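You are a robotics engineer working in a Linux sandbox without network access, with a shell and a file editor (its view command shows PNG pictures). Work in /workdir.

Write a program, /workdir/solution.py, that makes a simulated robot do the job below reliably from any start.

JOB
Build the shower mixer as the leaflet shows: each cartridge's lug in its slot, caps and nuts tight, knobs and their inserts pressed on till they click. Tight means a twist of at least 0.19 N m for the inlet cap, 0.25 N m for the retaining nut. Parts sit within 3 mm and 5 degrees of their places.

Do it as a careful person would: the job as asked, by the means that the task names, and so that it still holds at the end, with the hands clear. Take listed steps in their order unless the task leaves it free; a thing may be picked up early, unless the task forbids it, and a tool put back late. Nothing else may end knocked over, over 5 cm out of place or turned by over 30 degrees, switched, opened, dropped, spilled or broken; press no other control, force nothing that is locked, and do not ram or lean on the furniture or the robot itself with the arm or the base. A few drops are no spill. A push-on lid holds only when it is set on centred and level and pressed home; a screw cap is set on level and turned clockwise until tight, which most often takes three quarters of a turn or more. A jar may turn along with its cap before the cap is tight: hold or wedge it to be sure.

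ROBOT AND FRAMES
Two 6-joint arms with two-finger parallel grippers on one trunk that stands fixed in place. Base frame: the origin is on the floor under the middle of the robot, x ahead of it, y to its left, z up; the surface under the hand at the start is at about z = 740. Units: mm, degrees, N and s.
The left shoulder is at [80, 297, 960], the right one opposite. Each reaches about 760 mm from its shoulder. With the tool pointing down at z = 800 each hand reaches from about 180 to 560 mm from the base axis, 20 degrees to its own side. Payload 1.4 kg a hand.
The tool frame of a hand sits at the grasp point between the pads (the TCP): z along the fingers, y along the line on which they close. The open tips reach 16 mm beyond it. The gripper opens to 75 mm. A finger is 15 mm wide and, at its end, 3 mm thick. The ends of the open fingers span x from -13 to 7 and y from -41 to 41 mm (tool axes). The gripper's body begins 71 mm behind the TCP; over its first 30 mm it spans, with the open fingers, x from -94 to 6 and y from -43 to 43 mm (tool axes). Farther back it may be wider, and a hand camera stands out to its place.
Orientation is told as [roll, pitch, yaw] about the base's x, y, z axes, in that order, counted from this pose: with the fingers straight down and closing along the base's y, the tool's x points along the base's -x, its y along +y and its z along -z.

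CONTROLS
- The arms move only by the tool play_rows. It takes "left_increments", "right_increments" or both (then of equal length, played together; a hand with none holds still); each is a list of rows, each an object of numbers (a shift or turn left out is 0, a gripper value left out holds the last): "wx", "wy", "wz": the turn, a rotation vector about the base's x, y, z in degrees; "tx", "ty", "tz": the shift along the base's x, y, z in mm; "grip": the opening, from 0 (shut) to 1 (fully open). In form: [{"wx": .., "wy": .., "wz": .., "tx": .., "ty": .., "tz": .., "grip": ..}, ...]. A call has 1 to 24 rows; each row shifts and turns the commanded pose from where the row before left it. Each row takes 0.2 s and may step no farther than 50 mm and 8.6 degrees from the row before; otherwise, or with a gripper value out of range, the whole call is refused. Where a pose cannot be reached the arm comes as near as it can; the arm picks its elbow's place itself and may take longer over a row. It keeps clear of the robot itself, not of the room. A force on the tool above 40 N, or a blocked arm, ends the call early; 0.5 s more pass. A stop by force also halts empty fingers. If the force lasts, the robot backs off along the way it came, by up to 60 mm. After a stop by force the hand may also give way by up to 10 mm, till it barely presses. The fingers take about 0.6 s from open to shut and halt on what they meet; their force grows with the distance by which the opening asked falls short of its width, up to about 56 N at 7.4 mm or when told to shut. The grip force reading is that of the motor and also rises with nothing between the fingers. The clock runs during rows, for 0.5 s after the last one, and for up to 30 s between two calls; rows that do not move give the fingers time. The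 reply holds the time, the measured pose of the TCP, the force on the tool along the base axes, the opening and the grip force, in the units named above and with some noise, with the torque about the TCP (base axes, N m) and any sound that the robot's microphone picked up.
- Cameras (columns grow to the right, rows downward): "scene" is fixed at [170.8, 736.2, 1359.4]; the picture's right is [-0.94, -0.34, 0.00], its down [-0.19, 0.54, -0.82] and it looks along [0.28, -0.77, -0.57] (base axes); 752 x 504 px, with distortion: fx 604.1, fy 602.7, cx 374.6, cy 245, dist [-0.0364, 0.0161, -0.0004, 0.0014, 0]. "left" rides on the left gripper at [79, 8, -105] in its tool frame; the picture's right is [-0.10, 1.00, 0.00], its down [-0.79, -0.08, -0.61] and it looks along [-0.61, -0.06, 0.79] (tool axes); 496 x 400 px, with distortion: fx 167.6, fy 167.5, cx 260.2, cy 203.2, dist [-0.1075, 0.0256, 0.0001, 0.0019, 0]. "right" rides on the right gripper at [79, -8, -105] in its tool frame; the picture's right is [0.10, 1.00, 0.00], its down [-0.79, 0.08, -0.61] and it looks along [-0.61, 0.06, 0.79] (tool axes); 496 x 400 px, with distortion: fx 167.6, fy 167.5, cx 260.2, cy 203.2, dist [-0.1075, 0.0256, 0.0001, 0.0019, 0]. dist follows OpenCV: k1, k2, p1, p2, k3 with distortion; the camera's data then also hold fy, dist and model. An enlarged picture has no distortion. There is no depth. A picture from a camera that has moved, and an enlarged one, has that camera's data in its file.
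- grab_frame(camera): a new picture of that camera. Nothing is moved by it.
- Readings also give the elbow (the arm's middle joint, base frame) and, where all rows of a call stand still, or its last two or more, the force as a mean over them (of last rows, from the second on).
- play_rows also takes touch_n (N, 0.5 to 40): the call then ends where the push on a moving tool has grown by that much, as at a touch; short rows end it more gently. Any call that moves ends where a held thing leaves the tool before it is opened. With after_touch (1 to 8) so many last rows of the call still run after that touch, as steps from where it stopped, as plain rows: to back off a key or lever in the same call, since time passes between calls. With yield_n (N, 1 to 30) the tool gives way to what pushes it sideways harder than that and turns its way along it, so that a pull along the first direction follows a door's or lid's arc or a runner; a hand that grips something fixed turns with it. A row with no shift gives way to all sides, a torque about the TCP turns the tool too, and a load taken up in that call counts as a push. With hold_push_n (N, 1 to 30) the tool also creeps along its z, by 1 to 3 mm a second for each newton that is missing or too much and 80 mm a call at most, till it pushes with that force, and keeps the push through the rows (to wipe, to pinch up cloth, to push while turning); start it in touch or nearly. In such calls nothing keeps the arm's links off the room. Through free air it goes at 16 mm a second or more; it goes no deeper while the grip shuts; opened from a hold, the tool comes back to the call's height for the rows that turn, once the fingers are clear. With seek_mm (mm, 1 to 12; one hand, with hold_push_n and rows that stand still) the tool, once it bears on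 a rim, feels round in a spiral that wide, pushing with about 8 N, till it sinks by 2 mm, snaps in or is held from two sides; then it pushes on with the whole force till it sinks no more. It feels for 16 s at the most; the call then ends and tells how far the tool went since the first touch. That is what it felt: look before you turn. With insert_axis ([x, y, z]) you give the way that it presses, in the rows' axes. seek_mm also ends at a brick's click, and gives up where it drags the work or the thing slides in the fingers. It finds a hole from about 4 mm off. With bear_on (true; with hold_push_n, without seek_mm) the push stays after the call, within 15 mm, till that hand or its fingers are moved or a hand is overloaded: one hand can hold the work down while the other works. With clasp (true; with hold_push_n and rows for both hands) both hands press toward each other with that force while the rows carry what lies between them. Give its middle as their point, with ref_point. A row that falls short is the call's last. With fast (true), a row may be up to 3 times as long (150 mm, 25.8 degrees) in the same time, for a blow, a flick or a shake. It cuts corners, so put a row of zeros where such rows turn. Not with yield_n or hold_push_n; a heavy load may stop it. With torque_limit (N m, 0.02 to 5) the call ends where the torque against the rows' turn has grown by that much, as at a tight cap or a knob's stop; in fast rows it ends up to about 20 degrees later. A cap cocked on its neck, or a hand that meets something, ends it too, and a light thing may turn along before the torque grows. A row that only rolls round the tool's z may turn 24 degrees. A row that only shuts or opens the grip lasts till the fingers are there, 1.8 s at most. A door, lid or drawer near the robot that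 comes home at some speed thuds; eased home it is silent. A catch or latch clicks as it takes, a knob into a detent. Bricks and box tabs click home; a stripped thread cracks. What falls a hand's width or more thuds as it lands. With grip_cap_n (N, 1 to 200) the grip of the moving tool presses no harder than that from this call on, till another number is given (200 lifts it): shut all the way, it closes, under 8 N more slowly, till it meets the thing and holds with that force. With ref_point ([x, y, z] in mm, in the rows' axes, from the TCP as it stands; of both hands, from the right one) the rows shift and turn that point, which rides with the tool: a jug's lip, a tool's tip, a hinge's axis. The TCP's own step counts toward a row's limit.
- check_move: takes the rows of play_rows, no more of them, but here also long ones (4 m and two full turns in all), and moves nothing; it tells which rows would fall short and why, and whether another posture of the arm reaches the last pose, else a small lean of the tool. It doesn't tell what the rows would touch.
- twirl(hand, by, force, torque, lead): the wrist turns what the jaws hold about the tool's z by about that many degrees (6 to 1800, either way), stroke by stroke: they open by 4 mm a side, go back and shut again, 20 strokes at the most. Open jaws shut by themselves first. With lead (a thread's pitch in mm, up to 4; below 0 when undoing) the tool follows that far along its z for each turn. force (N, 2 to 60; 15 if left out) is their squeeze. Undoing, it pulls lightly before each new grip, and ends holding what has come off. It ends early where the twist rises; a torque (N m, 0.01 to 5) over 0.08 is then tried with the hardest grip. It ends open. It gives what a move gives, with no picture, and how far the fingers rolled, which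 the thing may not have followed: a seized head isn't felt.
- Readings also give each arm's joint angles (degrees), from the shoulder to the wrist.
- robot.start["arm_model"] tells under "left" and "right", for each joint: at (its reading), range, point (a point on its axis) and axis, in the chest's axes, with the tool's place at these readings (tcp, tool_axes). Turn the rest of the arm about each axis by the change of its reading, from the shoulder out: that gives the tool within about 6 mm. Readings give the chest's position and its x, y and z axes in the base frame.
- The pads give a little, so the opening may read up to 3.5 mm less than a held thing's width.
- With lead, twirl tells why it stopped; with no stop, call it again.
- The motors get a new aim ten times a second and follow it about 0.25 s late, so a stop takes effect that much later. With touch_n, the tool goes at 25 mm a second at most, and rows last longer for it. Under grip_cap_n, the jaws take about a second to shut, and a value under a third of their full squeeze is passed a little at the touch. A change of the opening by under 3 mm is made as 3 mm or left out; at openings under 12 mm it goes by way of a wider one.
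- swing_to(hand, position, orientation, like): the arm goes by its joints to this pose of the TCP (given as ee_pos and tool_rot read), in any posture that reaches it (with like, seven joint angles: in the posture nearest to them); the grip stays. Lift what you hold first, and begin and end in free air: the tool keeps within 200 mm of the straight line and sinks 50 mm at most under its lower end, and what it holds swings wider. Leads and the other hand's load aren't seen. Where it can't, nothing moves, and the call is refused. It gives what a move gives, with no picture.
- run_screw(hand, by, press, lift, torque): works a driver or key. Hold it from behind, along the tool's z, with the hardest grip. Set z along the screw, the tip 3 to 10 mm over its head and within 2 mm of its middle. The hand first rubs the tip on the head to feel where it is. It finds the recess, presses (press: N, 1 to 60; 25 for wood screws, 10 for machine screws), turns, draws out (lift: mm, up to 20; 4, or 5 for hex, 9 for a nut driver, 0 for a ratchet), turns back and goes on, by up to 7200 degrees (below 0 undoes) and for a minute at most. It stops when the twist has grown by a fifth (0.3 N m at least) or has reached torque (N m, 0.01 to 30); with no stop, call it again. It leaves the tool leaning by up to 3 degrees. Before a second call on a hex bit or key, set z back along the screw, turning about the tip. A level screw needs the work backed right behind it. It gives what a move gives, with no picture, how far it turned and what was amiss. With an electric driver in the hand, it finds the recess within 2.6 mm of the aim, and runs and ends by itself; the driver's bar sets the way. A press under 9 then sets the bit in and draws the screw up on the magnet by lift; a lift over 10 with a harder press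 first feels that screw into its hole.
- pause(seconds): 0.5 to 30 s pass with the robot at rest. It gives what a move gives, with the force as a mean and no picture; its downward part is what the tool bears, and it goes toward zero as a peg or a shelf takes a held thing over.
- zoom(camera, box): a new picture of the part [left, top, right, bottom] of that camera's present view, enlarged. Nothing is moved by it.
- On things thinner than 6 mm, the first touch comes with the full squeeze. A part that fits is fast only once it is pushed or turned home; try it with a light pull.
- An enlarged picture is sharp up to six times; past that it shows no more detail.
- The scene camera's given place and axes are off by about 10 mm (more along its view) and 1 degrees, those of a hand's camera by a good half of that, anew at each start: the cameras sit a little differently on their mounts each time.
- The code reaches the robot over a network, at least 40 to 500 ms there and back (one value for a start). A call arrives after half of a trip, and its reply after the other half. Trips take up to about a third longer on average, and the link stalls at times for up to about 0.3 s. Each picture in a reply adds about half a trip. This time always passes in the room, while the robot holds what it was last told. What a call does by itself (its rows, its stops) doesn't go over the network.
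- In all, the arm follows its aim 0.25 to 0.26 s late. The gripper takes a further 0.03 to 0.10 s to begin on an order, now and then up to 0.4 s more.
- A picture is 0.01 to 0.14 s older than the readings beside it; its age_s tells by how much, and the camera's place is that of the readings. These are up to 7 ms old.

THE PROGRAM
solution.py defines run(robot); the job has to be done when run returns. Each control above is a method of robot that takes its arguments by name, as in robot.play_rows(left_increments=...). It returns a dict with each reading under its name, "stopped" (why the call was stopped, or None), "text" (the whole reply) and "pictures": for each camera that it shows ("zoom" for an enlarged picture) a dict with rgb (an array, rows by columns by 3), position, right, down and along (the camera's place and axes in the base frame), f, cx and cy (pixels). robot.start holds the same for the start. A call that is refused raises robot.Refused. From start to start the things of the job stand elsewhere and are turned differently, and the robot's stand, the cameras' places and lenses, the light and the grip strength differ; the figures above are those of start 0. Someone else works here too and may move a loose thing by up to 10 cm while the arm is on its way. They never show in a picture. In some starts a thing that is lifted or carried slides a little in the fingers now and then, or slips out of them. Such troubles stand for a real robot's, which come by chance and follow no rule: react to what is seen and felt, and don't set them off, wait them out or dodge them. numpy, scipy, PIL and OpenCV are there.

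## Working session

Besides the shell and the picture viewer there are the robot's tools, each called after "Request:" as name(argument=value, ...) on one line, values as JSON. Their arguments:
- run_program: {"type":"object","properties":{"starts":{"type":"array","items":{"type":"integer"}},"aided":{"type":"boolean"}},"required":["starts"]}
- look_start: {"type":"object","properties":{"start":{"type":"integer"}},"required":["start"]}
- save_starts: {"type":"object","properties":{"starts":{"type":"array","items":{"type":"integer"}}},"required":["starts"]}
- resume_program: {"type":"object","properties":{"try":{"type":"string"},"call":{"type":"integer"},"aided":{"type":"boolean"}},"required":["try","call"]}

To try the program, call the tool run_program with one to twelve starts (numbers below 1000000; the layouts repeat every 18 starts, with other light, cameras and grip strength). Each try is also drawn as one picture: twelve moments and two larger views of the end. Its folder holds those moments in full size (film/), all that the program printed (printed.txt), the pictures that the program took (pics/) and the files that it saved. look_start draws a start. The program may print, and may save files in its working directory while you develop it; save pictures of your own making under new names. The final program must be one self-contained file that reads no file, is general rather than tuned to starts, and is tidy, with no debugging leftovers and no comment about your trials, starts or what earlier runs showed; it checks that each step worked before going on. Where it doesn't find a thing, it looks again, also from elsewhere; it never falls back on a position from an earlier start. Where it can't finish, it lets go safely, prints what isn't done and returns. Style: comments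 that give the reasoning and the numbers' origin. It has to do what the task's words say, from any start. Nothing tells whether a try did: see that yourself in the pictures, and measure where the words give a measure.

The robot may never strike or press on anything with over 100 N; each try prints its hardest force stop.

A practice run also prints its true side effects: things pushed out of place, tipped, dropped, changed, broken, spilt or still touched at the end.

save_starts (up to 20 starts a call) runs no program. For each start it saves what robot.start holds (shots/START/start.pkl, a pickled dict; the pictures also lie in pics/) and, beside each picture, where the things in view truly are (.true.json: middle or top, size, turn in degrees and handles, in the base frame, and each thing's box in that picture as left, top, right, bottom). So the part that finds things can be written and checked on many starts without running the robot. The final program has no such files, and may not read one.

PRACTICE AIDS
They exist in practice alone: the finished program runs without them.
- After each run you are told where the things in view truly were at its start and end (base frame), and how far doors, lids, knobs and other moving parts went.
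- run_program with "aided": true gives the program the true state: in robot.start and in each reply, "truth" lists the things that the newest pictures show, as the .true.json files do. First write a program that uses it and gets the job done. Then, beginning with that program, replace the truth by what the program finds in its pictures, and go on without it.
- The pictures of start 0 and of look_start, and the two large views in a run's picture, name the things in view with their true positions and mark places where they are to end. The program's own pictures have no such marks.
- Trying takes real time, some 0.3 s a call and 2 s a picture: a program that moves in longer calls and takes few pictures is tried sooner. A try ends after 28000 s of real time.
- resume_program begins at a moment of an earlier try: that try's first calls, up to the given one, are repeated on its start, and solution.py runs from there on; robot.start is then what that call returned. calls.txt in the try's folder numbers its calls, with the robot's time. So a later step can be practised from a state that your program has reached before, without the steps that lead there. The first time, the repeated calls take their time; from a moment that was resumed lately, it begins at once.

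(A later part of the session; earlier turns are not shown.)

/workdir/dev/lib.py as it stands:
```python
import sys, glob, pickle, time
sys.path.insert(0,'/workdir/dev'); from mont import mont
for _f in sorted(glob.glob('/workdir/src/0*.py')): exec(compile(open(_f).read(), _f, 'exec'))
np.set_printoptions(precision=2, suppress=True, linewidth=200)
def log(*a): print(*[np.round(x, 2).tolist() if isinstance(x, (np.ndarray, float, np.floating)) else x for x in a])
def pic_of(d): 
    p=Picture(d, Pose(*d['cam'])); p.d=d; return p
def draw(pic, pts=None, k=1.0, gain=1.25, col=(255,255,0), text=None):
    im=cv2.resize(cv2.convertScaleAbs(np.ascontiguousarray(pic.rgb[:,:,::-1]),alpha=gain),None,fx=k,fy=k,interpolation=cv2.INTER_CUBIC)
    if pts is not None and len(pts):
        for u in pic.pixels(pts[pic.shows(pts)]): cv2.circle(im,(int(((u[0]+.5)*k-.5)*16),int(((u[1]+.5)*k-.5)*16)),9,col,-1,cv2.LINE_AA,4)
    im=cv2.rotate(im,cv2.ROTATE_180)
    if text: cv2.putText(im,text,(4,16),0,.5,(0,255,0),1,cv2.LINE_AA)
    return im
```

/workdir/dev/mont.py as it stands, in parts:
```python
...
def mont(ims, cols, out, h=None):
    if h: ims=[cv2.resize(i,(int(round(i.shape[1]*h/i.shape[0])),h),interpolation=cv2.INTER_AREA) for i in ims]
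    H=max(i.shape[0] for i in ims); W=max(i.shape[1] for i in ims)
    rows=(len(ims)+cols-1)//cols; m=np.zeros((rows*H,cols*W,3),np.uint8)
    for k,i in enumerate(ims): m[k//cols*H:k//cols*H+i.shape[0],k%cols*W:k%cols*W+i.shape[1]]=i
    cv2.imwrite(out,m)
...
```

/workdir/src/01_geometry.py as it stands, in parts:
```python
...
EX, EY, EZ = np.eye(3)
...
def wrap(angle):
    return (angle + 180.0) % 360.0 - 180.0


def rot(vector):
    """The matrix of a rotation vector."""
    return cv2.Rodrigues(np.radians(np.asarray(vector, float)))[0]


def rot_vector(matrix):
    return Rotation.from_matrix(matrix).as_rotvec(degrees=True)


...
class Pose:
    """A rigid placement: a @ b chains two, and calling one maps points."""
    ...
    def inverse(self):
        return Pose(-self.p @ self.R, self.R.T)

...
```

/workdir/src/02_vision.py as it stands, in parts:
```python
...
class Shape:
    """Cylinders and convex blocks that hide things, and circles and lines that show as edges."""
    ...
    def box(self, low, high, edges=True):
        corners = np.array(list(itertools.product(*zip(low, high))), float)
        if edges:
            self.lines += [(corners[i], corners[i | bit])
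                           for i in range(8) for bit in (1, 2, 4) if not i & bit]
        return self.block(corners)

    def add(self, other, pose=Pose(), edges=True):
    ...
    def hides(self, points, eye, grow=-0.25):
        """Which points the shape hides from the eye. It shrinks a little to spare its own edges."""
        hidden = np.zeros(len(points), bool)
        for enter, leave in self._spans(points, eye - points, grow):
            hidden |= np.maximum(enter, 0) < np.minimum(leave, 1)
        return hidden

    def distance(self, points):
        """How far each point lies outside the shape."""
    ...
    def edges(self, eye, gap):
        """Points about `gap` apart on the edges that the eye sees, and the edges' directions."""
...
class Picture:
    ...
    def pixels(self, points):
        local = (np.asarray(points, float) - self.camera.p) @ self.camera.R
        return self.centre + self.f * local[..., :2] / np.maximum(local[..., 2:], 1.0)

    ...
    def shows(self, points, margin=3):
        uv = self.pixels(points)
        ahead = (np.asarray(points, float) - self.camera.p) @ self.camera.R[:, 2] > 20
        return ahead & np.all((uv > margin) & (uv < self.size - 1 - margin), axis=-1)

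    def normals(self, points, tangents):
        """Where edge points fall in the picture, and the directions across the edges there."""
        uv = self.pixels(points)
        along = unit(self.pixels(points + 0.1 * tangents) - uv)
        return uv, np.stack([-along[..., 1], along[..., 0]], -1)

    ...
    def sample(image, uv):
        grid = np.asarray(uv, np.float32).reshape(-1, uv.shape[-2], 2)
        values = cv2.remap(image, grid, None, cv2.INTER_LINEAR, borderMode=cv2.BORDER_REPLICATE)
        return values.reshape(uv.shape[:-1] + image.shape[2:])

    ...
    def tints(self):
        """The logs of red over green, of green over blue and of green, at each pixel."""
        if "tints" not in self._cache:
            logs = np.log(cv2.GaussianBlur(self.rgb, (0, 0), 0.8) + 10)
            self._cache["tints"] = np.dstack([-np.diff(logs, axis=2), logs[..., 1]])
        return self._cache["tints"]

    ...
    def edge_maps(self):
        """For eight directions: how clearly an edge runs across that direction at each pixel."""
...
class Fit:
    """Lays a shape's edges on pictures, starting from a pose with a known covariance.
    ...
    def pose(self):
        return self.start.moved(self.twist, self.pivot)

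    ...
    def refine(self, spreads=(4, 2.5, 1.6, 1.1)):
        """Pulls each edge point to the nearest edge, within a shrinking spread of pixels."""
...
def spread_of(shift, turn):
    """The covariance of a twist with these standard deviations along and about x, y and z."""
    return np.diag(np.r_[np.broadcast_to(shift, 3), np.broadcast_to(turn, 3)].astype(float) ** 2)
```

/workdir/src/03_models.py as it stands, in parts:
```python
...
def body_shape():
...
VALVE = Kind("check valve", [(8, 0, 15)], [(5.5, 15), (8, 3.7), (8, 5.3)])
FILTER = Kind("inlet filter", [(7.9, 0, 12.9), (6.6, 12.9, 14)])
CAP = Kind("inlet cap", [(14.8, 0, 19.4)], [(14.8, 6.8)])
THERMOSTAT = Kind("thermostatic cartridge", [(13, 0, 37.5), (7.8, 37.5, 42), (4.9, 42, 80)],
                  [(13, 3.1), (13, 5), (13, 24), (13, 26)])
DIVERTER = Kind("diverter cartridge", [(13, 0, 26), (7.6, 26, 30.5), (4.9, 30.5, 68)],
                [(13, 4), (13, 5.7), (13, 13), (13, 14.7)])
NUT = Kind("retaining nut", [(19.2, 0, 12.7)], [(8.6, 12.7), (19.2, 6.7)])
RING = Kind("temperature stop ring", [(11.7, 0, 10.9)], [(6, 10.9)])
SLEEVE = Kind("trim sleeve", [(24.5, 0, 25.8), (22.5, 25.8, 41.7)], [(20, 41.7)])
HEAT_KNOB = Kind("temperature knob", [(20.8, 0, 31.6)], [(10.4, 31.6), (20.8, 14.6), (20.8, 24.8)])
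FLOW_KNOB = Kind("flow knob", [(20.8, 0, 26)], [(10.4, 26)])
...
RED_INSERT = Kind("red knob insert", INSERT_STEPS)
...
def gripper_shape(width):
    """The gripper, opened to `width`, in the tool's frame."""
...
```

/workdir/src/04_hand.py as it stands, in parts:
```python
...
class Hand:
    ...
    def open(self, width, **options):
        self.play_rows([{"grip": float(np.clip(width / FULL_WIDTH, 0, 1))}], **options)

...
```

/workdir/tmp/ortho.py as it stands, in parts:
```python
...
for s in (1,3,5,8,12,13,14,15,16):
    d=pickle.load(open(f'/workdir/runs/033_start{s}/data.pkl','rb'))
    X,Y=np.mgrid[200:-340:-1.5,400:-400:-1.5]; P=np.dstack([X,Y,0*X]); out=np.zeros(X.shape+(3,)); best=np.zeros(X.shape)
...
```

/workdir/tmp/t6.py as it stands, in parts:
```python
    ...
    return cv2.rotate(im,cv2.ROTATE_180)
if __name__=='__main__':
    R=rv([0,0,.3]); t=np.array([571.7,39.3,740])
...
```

View /workdir/tmp/a.png

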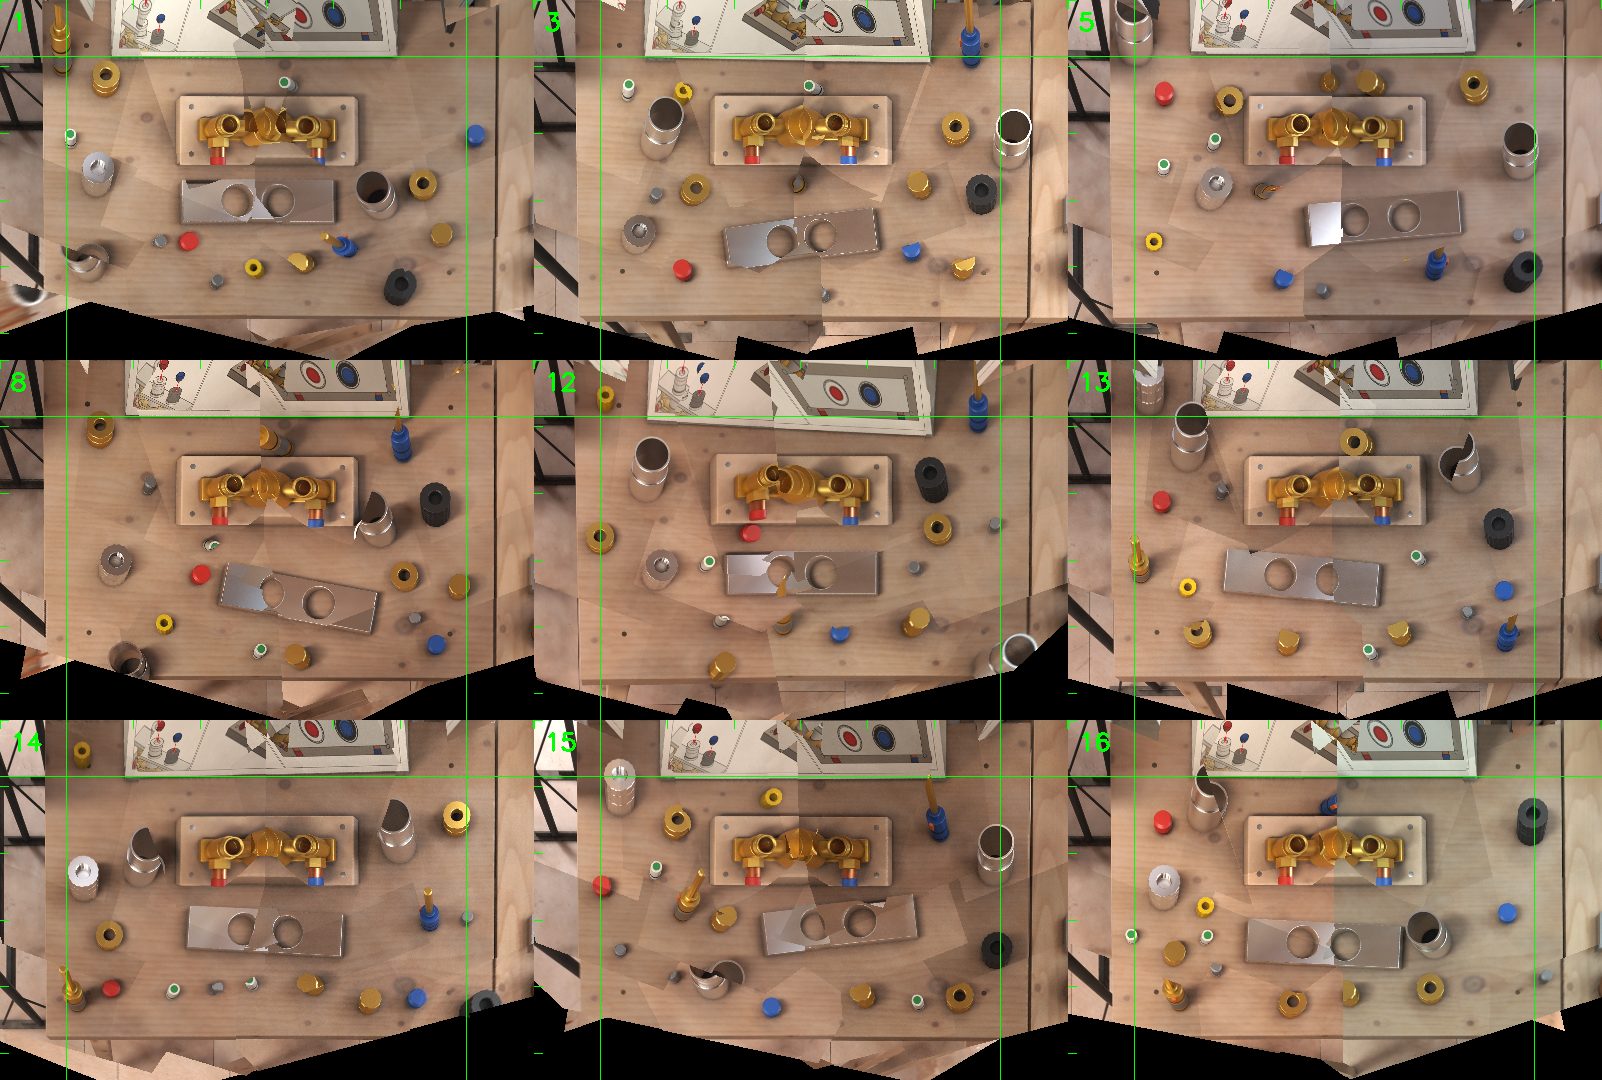

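```bash
cd /workdir; ls runs/030_start0/film runs/033_start5/film; python3 - <<'E'
import cv2,glob
f=sorted(glob.glob('/workdir/runs/030_start0/film/*'))
print([cv2.imread(x).shape for x in f[:2]])
import sys; sys.path.insert(0,'dev'); from mont import mont
g=sorted(glob.glob('/workdir/runs/033_start5/film/*'))
mont([cv2.imread(x) for x in [f[-1],f[3],g[3],g[5],g[9],g[10]]],2,'tmp/a.png',520)
E
```

```text
runs/030_start0/film:
00_718s.png
01_718s.png
02_718s.png
03_759s.png
04_759s.png
05_759s.png
06_759s.png
07_759s.png
08_759s.png
09_793s.png
10_793s.png
11_793s.png

runs/033_start5/film:
00_0s.png
01_5s.png
02_5s.png
03_11s.png
04_18s.png
05_18s.png
06_25s.png
07_25s.png
08_30s.png
09_38s.png
10_38s.png
11_42s.png
[(400, 640, 3), (400, 640, 3)]
```

View /workdir/tmp/a.png

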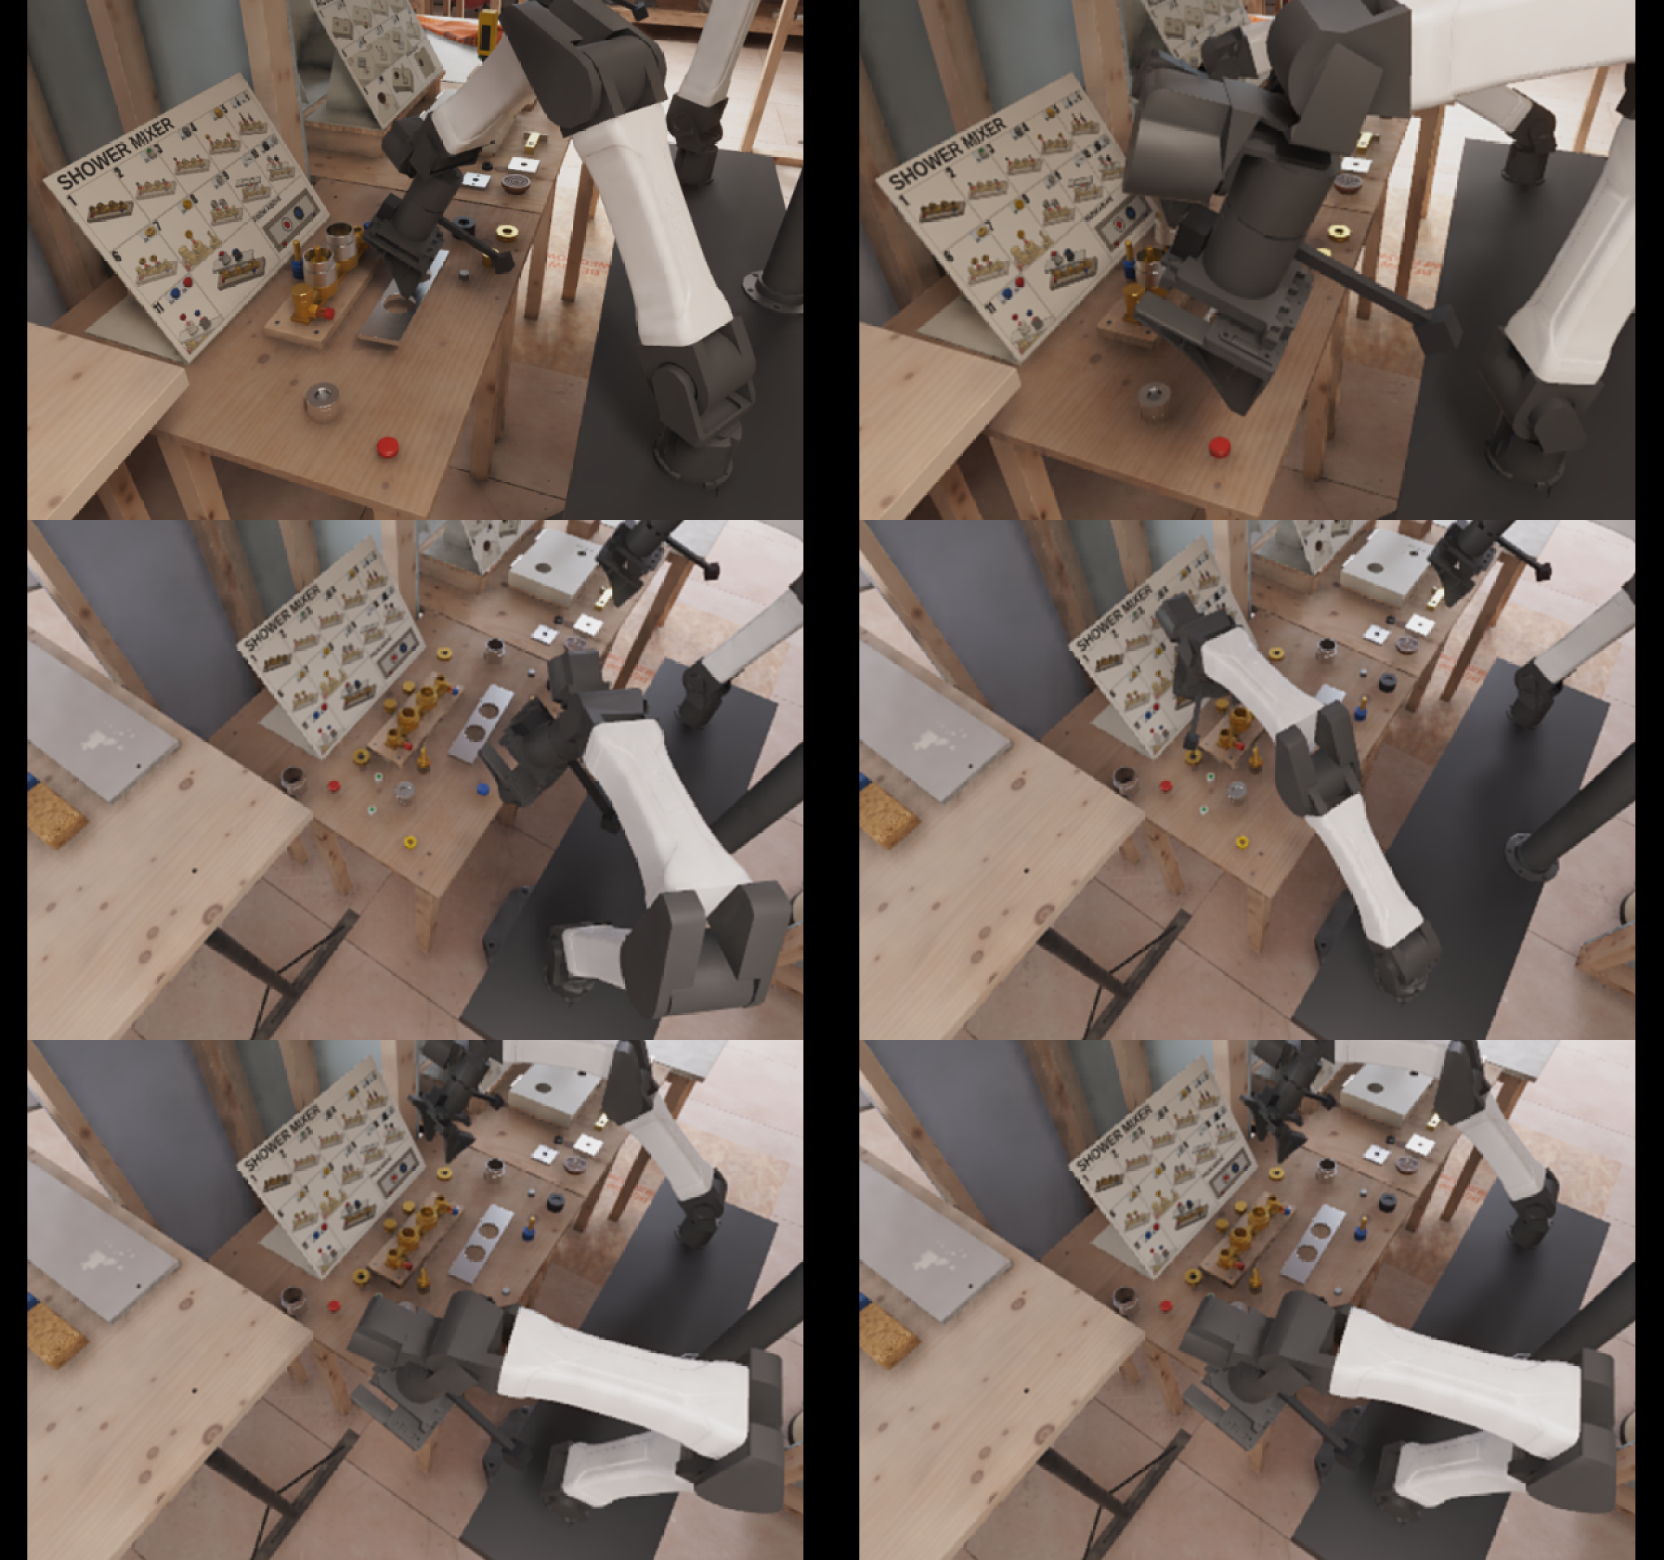

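```bash
cd /workdir; python3 - <<'E'
import cv2,sys
sys.path.insert(0,'dev'); from mont import mont
ims=[cv2.imread(f'shots/{s}/pics/000_scene.png') for s in (12,15)]
for im in ims:
    for x in range(0,752,50): cv2.line(im,(x,0),(x,504),(0,255,0),1) if x<400 else 0
    for y in range(0,504,50): cv2.line(im,(0,y),(350,y),(0,255,0),1)
mont(ims,2,'tmp/a.png')
E
```

```text
(no output)
```

View /workdir/tmp/a.png

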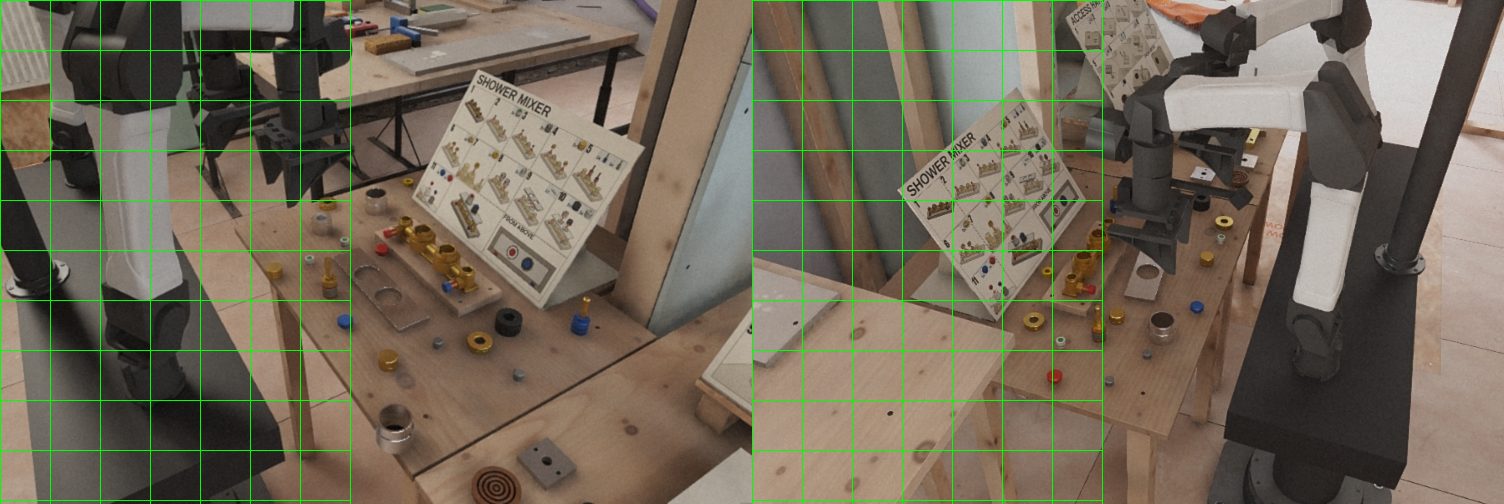

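```bash
cd /workdir; python3 - <<'E'
import json,numpy as np,cv2
def cam(s):
    d=json.load(open(f'shots/{s}/pics/000_scene.json')); return d
def ray(d,uv):
    K=np.array([[d.get('fx',d.get('f')),0,d['cx']],[0,d['fy'],d['cy']],[0,0,1]]); x=cv2.undistortPoints(np.array([[uv]],float),K,np.array(d['dist']))[0,0]
    return np.array(d['position']), x[0]*np.array(d['right'])+x[1]*np.array(d['down'])+np.array(d['along'])
def plane(d,a,b,off=(0,0,0)):
    p,r=ray(d,a); _,r2=ray(d,b); n=np.cross(r,r2); n/=np.linalg.norm(n); return n,n@(p-off)
a,b=cam(12),cam(15); print(a.keys(),a['position'],b['position'])
n1,d1=plane(a,(330,103),(637,33),(577,-160,740)); n2,d2=plane(b,(0,258),(262,335),(523,88,740))
for x in (-100,0,200): print('table edge',x,np.linalg.solve([n1[1:],n2[1:]],[d1-n1[0]*x,d2-n2[0]*x]))
p,r=ray(b,(262,335)); p=p-(523,88,740); t=(d1-n1@p)/(n1@r); print('corner',p+t*r)
n1,d1=plane(a,(281,432),(180,240)); n2,d2=plane(b,(472,415),(550,140))
for y in (-300,0,300): print('platform',y,np.linalg.solve([n1[::2],n2[::2]],[d1-n1[1]*y,d2-n2[1]*y]))
p,r=ray(b,(472,415)); t=(d1-n1@p)/(n1@r); c=p+t*r; print(c); p,r=ray(b,(472,441)); print(p+r*(c[1]-p[1])/r[1])
# leaflet corners
for u,v in (((476,69),(146,190)),((644,146),(267,88)),((412,200),(244,322)),((542,308),(333,198))):
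    p,r=ray(a,u); q,s=ray(b,v); p=p-(577,-160,740); q=q-(523,88,740); t=np.linalg.lstsq(np.c_[r,-s],q-p,rcond=None)[0]; print((p+t[0]*r).round(),(q+t[1]*s).round())
E
```

```text
dict_keys(['position', 'right', 'down', 'along', 'f', 'cx', 'cy', 'fy', 'dist', 'model', 'age_s']) [62.9, -841.0, 1380.7] [92.0, 1007.3, 1617.3]
table edge -100 [365.137068 189.464254]
table edge 0 [366.71609925 190.39773152]
table edge 200 [369.87416174 192.26468656]
corner [-45.52823521 365.99719419 189.97273568]
platform -300 [206.97693303 700.84001361]
platform 0 [188.24275563 814.14889187]
platform 300 [169.50857822 927.45777013]
[ 153.75229919  552.31338458 1022.75559205]
[149.37261557 552.31338458 977.00267319]
[255. 203. 267.] [254. 203. 265.]
[ 248. -210.  265.] [ 249. -210.  266.]
[107. 198.   3.] [106. 198.   3.]
[  94. -211.    6.] [ 108. -213.   17.]
```

```bash
cd /workdir
cat > tmp/det.py <<'E'
import sys; sys.path.insert(0,'/workdir/dev')
from lib import *
from scipy.ndimage import maximum_filter
BODY=body_shape()
KINDS=[VALVE,FILTER,CAP,THERMOSTAT,DIVERTER,NUT,RING,SLEEVE,HEAT_KNOB,FLOW_KNOB,RED_INSERT]
PATCH={VALVE:(3,15),FILTER:(3,14),CAP:(8,19.4),THERMOSTAT:(13,31),DIVERTER:(13,20),NUT:(14,12.7),RING:(9,10.9),SLEEVE:(10,41.7),HEAT_KNOB:(15.5,31.6),FLOW_KNOB:(15.5,26),RED_INSERT:(6,15.8)}
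def scores_at(picture, points, tangents, shifts):
    maps=picture.edge_maps(); normals=picture.normals(points,tangents)[1]
    bins=np.round(np.arctan2(normals[:,1],normals[:,0])*8/np.pi).astype(int)%8
    R=picture.camera.R
    local=(((points-picture.camera.p)@R).T[:,:,None]+(shifts@R).T[:,None]).astype(np.float32)
    u,v=(np.clip(np.rint(local[k]/local[2]*picture.f+picture.centre[k]).astype(int),0,picture.size[k]-1) for k in (0,1))
    return maps[bins[:,None],v,u].mean(0)
def spot(picture, kind, cover, cell=40):
    eye=picture.camera.p; found=[]
    centres=np.mgrid[-270:150:cell,-320:321:cell,0:1].reshape(3,-1).T.astype(float)
    for c in centres[picture.shows(centres+kind.height/3*EZ,-15)]:
        scale=np.linalg.norm(c-eye)/picture.f
        if scale>1.6: continue
        pts,tan=kind.shape.edges(eye-c,max(4*scale,kind.radius/4)); pts=pts+c
        n=int(cell/max(1.5*scale,.8))+1; g=(np.arange(-1,n+1)+.5)*cell/n-cell/2
        shifts=np.stack(np.meshgrid(g,g,[0]),-1).reshape(-1,3)
        s=scores_at(picture,pts,tan,shifts).reshape(n+2,n+2)
        peak=(s==maximum_filter(s,7))&(s>.25); peak[[0,-1]]=peak[:,[0,-1]]=False
        found+=[(s.flat[i],c+shifts[i]) for i in np.flatnonzero(peak)]
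    return sorted(found,key=lambda f:-f[0])
def tint(picture,kind,pose):
    r,z=PATCH[kind]; a=np.arange(16)[:,None]*np.pi/8; ring=r*(np.cos(a)*EX+np.sin(a)*EY)+z*EZ
    ring=ring[~kind.shape.hides(ring,pose.inverse()(picture.camera.p))]
    t=picture.tints(); w=np.median(t[::4,::4],axis=(0,1))
    return np.median(picture.sample(t,picture.pixels(pose(ring))),0)-w, w
if __name__=='__main__':
  rows=[]
  for s in map(int,sys.argv[1:]):
    d=pickle.load(open(f'/workdir/runs/033_start{s}/data.pkl','rb')); t0=time.time()
    for i,q in enumerate(d['pics']):
        if 'body' in q['tag']: continue
        p=pic_of(q); S=Pose(*d['stand_'+q['side']]); T=[(t['name'],S(t['centre'])) for t in d['truth'].values()]
        cover=Shape().add(BODY,edges=False).add(gripper_shape(q['w']),Pose(*q['tool']),edges=False)
        for K in KINDS:
            for sc,c in spot(p,K,cover)[:6]:
                if BODY.distance(c[None]+5*EZ)[0]<K.radius-4 or (c[0]>107-K.radius+4 and abs(c[1])<205): continue
                fit=Fit([p],K.shape,Pose(c),spread_of((2,2,.5),.5),c,cover).refine((2.5,1.6,1.1))
                pts=fit.pose(K.shape.edges(p.camera.p-c,2)[0]); vis=(p.shows(pts)&~cover.hides(pts,p.camera.p)).mean()
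                near=min(T,key=lambda t:np.linalg.norm((t[1]-c)[:2])); dist=np.linalg.norm((near[1]-c)[:2])
                tn,w=tint(p,K,fit.pose)
                rows.append(dict(s=s,i=i,kind=K.name,sc=sc,sup=fit.support,n=fit.count,vis=vis,p=fit.pose.p,near=near[0],dist=dist,tint=tn,w=w,scale=np.linalg.norm(c-p.camera.p)/p.f))
    print(s,time.time()-t0)
  pickle.dump(rows,open(f'/workdir/tmp/det_{sys.argv[1]}.pkl','wb'))
E
export OMP_NUM_THREADS=1; (python3 tmp/det.py 1 3 5 8 &  python3 tmp/det.py 12 13 14 15 16; wait)
cat > tmp/det2.py <<'E'
import pickle,numpy as np
np.set_printoptions(precision=2,suppress=True,linewidth=200)
R=pickle.load(open('/workdir/tmp/det_1.pkl','rb'))+pickle.load(open('/workdir/tmp/det_12.pkl','rb'))
for k in dict.fromkeys(r['kind'] for r in R):
    A=[r for r in R if r['kind']==k and r['vis']>.6]
    ok=lambda r:r['near']==k.replace('red ','') and r['dist']<12
    best={}
    for r in A:
        if ok(r):
            key=(r['s'],r['i'],tuple(np.round(r['p'][:2]/60)))
            if key not in best or best[key]['sup']<r['sup']: best[key]=r
    T=list(best.values()); F=[r for r in A if r['dist']>14 or r['near']!=k.replace('red ','')]
    if not T: T=sorted(F,key=lambda r:r['tint'][2])[:20]
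    print(k,len(T),'sup',np.percentile([r['sup'] for r in T],[0,10,50,90]),'sc',np.percentile([r['sc'] for r in T],[0,10,50]),'| false sup',np.percentile([r['sup'] for r in F],[90,99,100]),'sc',np.percentile([r['sc'] for r in F],[90,99,100]))
    print('    tint',np.percentile([r['tint'] for r in T],[0,10,50,90,100],axis=0).T.round(2).tolist())
print(np.percentile([r['w'] for r in R],[0,10,50,90,100],axis=0).T)
E
python3 tmp/det2.py
```

```text
1 49.45245432853699
3 56.285900831222534
5 54.660643100738525
8 55.027421951293945
12 50.82488703727722
13 55.31345891952515
14 49.4992470741272
15 50.246495962142944
16 48.5402410030365
check valve 26 sup [0.74 0.75 0.77 0.79] sc [0.52 0.65 0.7 ] | false sup [0.56 0.75 0.76] sc [0.45 0.67 0.71]
    tint [[-1.02, -0.98, -0.9, -0.76, -0.66], [0.19, 0.32, 0.38, 0.42, 0.44], [-0.1, -0.06, 0.05, 0.12, 0.2]]
inlet filter 32 sup [0.36 0.57 0.64 0.69] sc [0.33 0.41 0.48] | false sup [0.65 0.75 0.79] sc [0.65 0.76 0.78]
    tint [[-0.2, -0.17, -0.15, -0.13, -0.04], [-0.19, -0.17, -0.15, -0.13, -0.05], [-0.52, -0.25, -0.1, -0.02, 0.13]]
inlet cap 35 sup [0.49 0.63 0.69 0.74] sc [0.39 0.51 0.58] | false sup [0.51 0.67 0.72] sc [0.45 0.51 0.6 ]
    tint [[-0.1, 0.02, 0.08, 0.12, 0.15], [0.22, 0.39, 0.47, 0.5, 0.52], [-0.25, -0.2, -0.07, 0.17, 0.72]]
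thermostatic cartridge 16 sup [0.34 0.36 0.69 0.7 ] sc [0.27 0.28 0.51] | false sup [0.51 0.68 0.71] sc [0.42 0.5  0.55]
    tint [[-0.1, -0.07, 0.18, 0.2, 0.21], [-0.09, -0.07, 0.45, 0.49, 0.5], [-0.43, -0.41, -0.33, -0.25, -0.19]]
diverter cartridge 14 sup [0.38 0.41 0.7  0.74] sc [0.32 0.33 0.53] | false sup [0.49 0.64 0.73] sc [0.4  0.5  0.63]
    tint [[-0.48, -0.45, -0.41, -0.33, -0.31], [-0.63, -0.62, -0.6, -0.54, -0.53], [-0.72, -0.67, -0.58, -0.47, -0.42]]
retaining nut 38 sup [0.3  0.44 0.73 0.76] sc [0.3  0.37 0.64] | false sup [0.45 0.74 0.76] sc [0.4  0.63 0.65]
    tint [[-0.14, -0.0, 0.08, 0.12, 0.16], [0.02, 0.38, 0.47, 0.5, 0.53], [-0.45, -0.25, -0.08, 0.29, 0.85]]
temperature stop ring 19 sup [0.29 0.34 0.74 0.77] sc [0.29 0.34 0.7 ] | false sup [0.49 0.6  0.72] sc [0.43 0.51 0.72]
    tint [[-0.03, -0.03, 0.01, 0.08, 0.12], [0.15, 0.53, 1.03, 1.31, 1.44], [-0.34, -0.24, 0.27, 0.4, 0.44]]
trim sleeve 29 sup [0.29 0.37 0.65 0.7 ] sc [0.26 0.33 0.54] | false sup [0.41 0.67 0.69] sc [0.38 0.59 0.62]
    tint [[-0.03, -0.02, 0.0, 0.05, 0.09], [-0.07, -0.05, -0.03, 0.01, 0.03], [-1.08, -0.92, -0.75, -0.49, -0.02]]
temperature knob 16 sup [0.3  0.35 0.55 0.63] sc [0.28 0.28 0.39] | false sup [0.49 0.6  0.68] sc [0.43 0.52 0.56]
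    tint [[-0.19, -0.16, -0.08, -0.0, 0.01], [-0.2, -0.17, -0.1, -0.01, 0.0], [-0.41, -0.23, -0.04, 0.36, 0.48]]
flow knob 20 sup [0.27 0.31 0.4  0.57] sc [0.26 0.27 0.37] | false sup [0.56 0.74 0.76] sc [0.46 0.67 0.71]
    tint [[-0.15, -0.14, -0.09, 0.04, 0.05], [-0.17, -0.15, -0.1, -0.01, 0.01], [-1.13, -1.09, -0.94, -0.88, -0.86]]
red knob insert 17 sup [0.28 0.35 0.62 0.65] sc [0.34 0.38 0.56] | false sup [0.52 0.65 0.7 ] sc [0.47 0.65 0.68]
    tint [[0.81, 0.84, 0.89, 0.96, 0.99], [-0.11, -0.11, -0.06, -0.03, -0.02], [-0.85, -0.77, -0.71, -0.58, -0.51]]
[[0.08 0.16 0.2  0.25 0.26]
 [0.09 0.13 0.18 0.21 0.22]
 [4.37 4.54 4.68 4.82 4.9 ]]
```

```bash
cd /workdir; cat > tmp/lug.py <<'E'
import sys; sys.path.insert(0,'/workdir/dev')
from lib import *
R=pickle.load(open('/workdir/tmp/det_1.pkl','rb'))+pickle.load(open('/workdir/tmp/det_12.pkl','rb'))
ims=[]; D={}
for K,top in ((THERMOSTAT,37.5),(DIVERTER,26)):
    A=[r for r in R if r['kind']==K.name and r['near']==K.name and r['dist']<12 and r['sup']>.62 and r['vis']>.7]
    for r in A[:12]:
        d=D.setdefault(r['s'],None) or pickle.load(open(f'/workdir/runs/033_start{r["s"]}/data.pkl','rb')); D[r['s']]=d
        q=d['pics'][r['i']]; p=pic_of(q); t=[t for t in d['truth'].values() if t['name']==K.name][0]
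        yaw=t['yaw']+rot_vector(d['stand_'+q['side']][1])[2]+270
        c=p.pixels(r['p']+(top-5)*EZ); k=8*r['scale']; M=np.array([[-k,0,130+k*c[0]],[0,-k,130+k*c[1]]])
        im=cv2.warpAffine(cv2.convertScaleAbs(p.rgb[:,:,::-1].copy(),alpha=1.4),M,(260,260),flags=cv2.INTER_CUBIC)
        lug=Shape().box((12.5,-2.6,top-7),(16,2.6,top)); P=Pose(r['p'],rot(yaw*EZ)); pts=P(lug.edges(P.inverse()(p.camera.p),1.)[0])
        for u in p.pixels(pts)@M[:,:2].T+M[:,2]: cv2.circle(im,(int(u[0]),int(u[1])),1,(255,255,0),-1)
        tn=p.sample(p.tints(),p.pixels(P([(14.5,0,top),(16,0,top-3),(11,5,top),(11.3,6.5,top-3)])))-r['w']
        rel=wrap(yaw-np.degrees(np.arctan2(*(p.camera.p-r['p'])[1::-1])))
        print(K.name[:4],r['s'],round(rel),tn.round(2).tolist()); ims.append(im)
mont(ims,6,'/workdir/tmp/a.png')
E
python3 tmp/lug.py
```

```text
ther 3 -82 [[0.4399999976158142, 0.44999998807907104, -0.2199999988079071], [0.3199999928474426, 0.25999999046325684, -0.28999999165534973], [0.14000000059604645, 0.4699999988079071, -0.2800000011920929], [0.2199999988079071, 0.49000000953674316, -0.3499999940395355]]
ther 3 162 [[0.18000000715255737, 0.4099999964237213, -0.20999999344348907], [0.20000000298023224, 0.47999998927116394, -0.33000001311302185], [0.12999999523162842, 0.5799999833106995, -0.07000000029802322], [0.1599999964237213, 0.6700000166893005, -0.12999999523162842]]
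ther 5 22 [[0.3100000023841858, 0.5600000023841858, -0.019999999552965164], [0.5799999833106995, 0.6100000143051147, -0.5099999904632568], [0.0, 0.3400000035762787, 0.1899999976158142], [0.12999999523162842, 0.4399999976158142, -0.20999999344348907]]
ther 5 48 [[0.4300000071525574, 0.5400000214576721, -0.1599999964237213], [0.550000011920929, 0.5099999904632568, -0.5299999713897705], [0.07999999821186066, 0.5, -0.09000000357627869], [0.03999999910593033, 0.30000001192092896, 0.05000000074505806]]
ther 12 -24 [[0.41999998688697815, 0.6299999952316284, -0.25], [0.5799999833106995, 0.6600000262260437, -0.47999998927116394], [-0.05000000074505806, 0.27000001072883606, 0.4099999964237213], [0.1899999976158142, 0.550000011920929, -0.2800000011920929]]
ther 12 -75 [[0.3400000035762787, 0.4000000059604645, -0.11999999731779099], [0.25, 0.1899999976158142, -0.07000000029802322], [0.05999999865889549, 0.5099999904632568, 0.019999999552965164], [0.03999999910593033, 0.3799999952316284, 0.07999999821186066]]
ther 13 137 [[0.18000000715255737, 0.1599999964237213, -0.14000000059604645], [0.2800000011920929, 0.3199999928474426, -0.4099999964237213], [0.20000000298023224, 0.5899999737739563, -0.3100000023841858], [0.2199999988079071, 0.7099999785423279, -0.3499999940395355]]
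ther 13 156 [[0.30000001192092896, 0.30000001192092896, -0.3199999928474426], [0.38999998569488525, 0.3400000035762787, -0.3499999940395355], [0.2199999988079071, 0.6499999761581421, -0.23999999463558197], [0.18000000715255737, 0.7200000286102295, -0.10000000149011612]]
ther 15 -71 [[0.4699999988079071, 0.5400000214576721, -0.20000000298023224], [0.28999999165534973, 0.23999999463558197, -0.05000000074505806], [0.05999999865889549, 0.5699999928474426, 0.10999999940395355], [0.12999999523162842, 0.5099999904632568, -0.12999999523162842]]
ther 15 -71 [[0.46000000834465027, 0.44999998807907104, -0.28999999165534973], [0.23999999463558197, 0.15000000596046448, -0.18000000715255737], [0.05000000074505806, 0.44999998807907104, 0.019999999552965164], [0.15000000596046448, 0.47999998927116394, -0.30000001192092896]]
ther 16 -17 [[0.44999998807907104, 0.6800000071525574, -0.18000000715255737], [0.5600000023841858, 0.6000000238418579, -0.5699999928474426], [0.14000000059604645, 0.6100000143051147, -0.14000000059604645], [0.2199999988079071, 0.6000000238418579, -0.3799999952316284]]
dive 1 -141 [[0.1899999976158142, 0.009999999776482582, -0.23999999463558197], [0.23999999463558197, -0.07999999821186066, -0.28999999165534973], [-0.029999999329447746, -0.4000000059604645, -0.41999998688697815], [-0.33000001311302185, -0.5299999713897705, -0.5299999713897705]]
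dive 1 162 [[0.20000000298023224, 0.25999999046325684, -0.25999999046325684], [0.23999999463558197, 0.23000000417232513, -0.20999999344348907], [0.1599999964237213, 0.3499999940395355, -0.3799999952316284], [0.15000000596046448, 0.3400000035762787, -0.3799999952316284]]
dive 1 104 [[0.44999998807907104, 0.5, -0.10000000149011612], [0.23000000417232513, 0.14000000059604645, -0.0], [-0.47999998927116394, -0.6600000262260437, -0.25999999046325684], [-0.5299999713897705, -0.6800000071525574, -0.27000001072883606]]
dive 5 98 [[0.3700000047683716, 0.27000001072883606, -0.11999999731779099], [0.20999999344348907, 0.10000000149011612, -0.15000000596046448], [-0.20999999344348907, -0.4699999988079071, -0.28999999165534973], [-0.3499999940395355, -0.6000000238418579, -0.41999998688697815]]
dive 5 98 [[0.28999999165534973, 0.009999999776482582, -0.07999999821186066], [0.20999999344348907, 0.03999999910593033, -0.27000001072883606], [-0.20000000298023224, -0.46000000834465027, -0.27000001072883606], [-0.25, -0.5400000214576721, -0.33000001311302185]]
dive 8 -135 [[0.3499999940395355, 0.27000001072883606, -0.11999999731779099], [0.3400000035762787, 0.05999999865889549, -0.20000000298023224], [-0.33000001311302185, -0.6100000143051147, -0.3799999952316284], [-0.3499999940395355, -0.5400000214576721, -0.28999999165534973]]
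dive 12 -160 [[0.17000000178813934, 0.25999999046325684, -0.4099999964237213], [0.03999999910593033, -0.18000000715255737, -0.6100000143051147], [-0.25, -0.5199999809265137, -0.6000000238418579], [-0.4699999988079071, -0.6499999761581421, -0.7400000095367432]]
dive 13 165 [[0.15000000596046448, 0.3700000047683716, -0.3700000047683716], [0.1599999964237213, 0.3499999940395355, -0.38999998569488525], [0.1599999964237213, 0.4099999964237213, -0.41999998688697815], [0.15000000596046448, 0.28999999165534973, -0.3799999952316284]]
dive 14 -90 [[0.20999999344348907, 0.03999999910593033, -0.1599999964237213], [0.15000000596046448, 0.05000000074505806, -0.11999999731779099], [-0.3100000023841858, -0.5, -0.44999998807907104], [-0.28999999165534973, -0.5199999809265137, -0.6700000166893005]]
dive 14 -123 [[0.41999998688697815, 0.30000001192092896, -0.3700000047683716], [0.3499999940395355, 0.2199999988079071, -0.25999999046325684], [-0.3700000047683716, -0.5600000023841858, -0.699999988079071], [-0.2199999988079071, -0.4300000071525574, -0.6000000238418579]]
dive 16 -122 [[0.4699999988079071, 0.30000001192092896, -0.25999999046325684], [0.3499999940395355, 0.05000000074505806, -0.20999999344348907], [-0.44999998807907104, -0.6200000047683716, -0.3700000047683716], [-0.3400000035762787, -0.5199999809265137, -0.3199999928474426]]
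```

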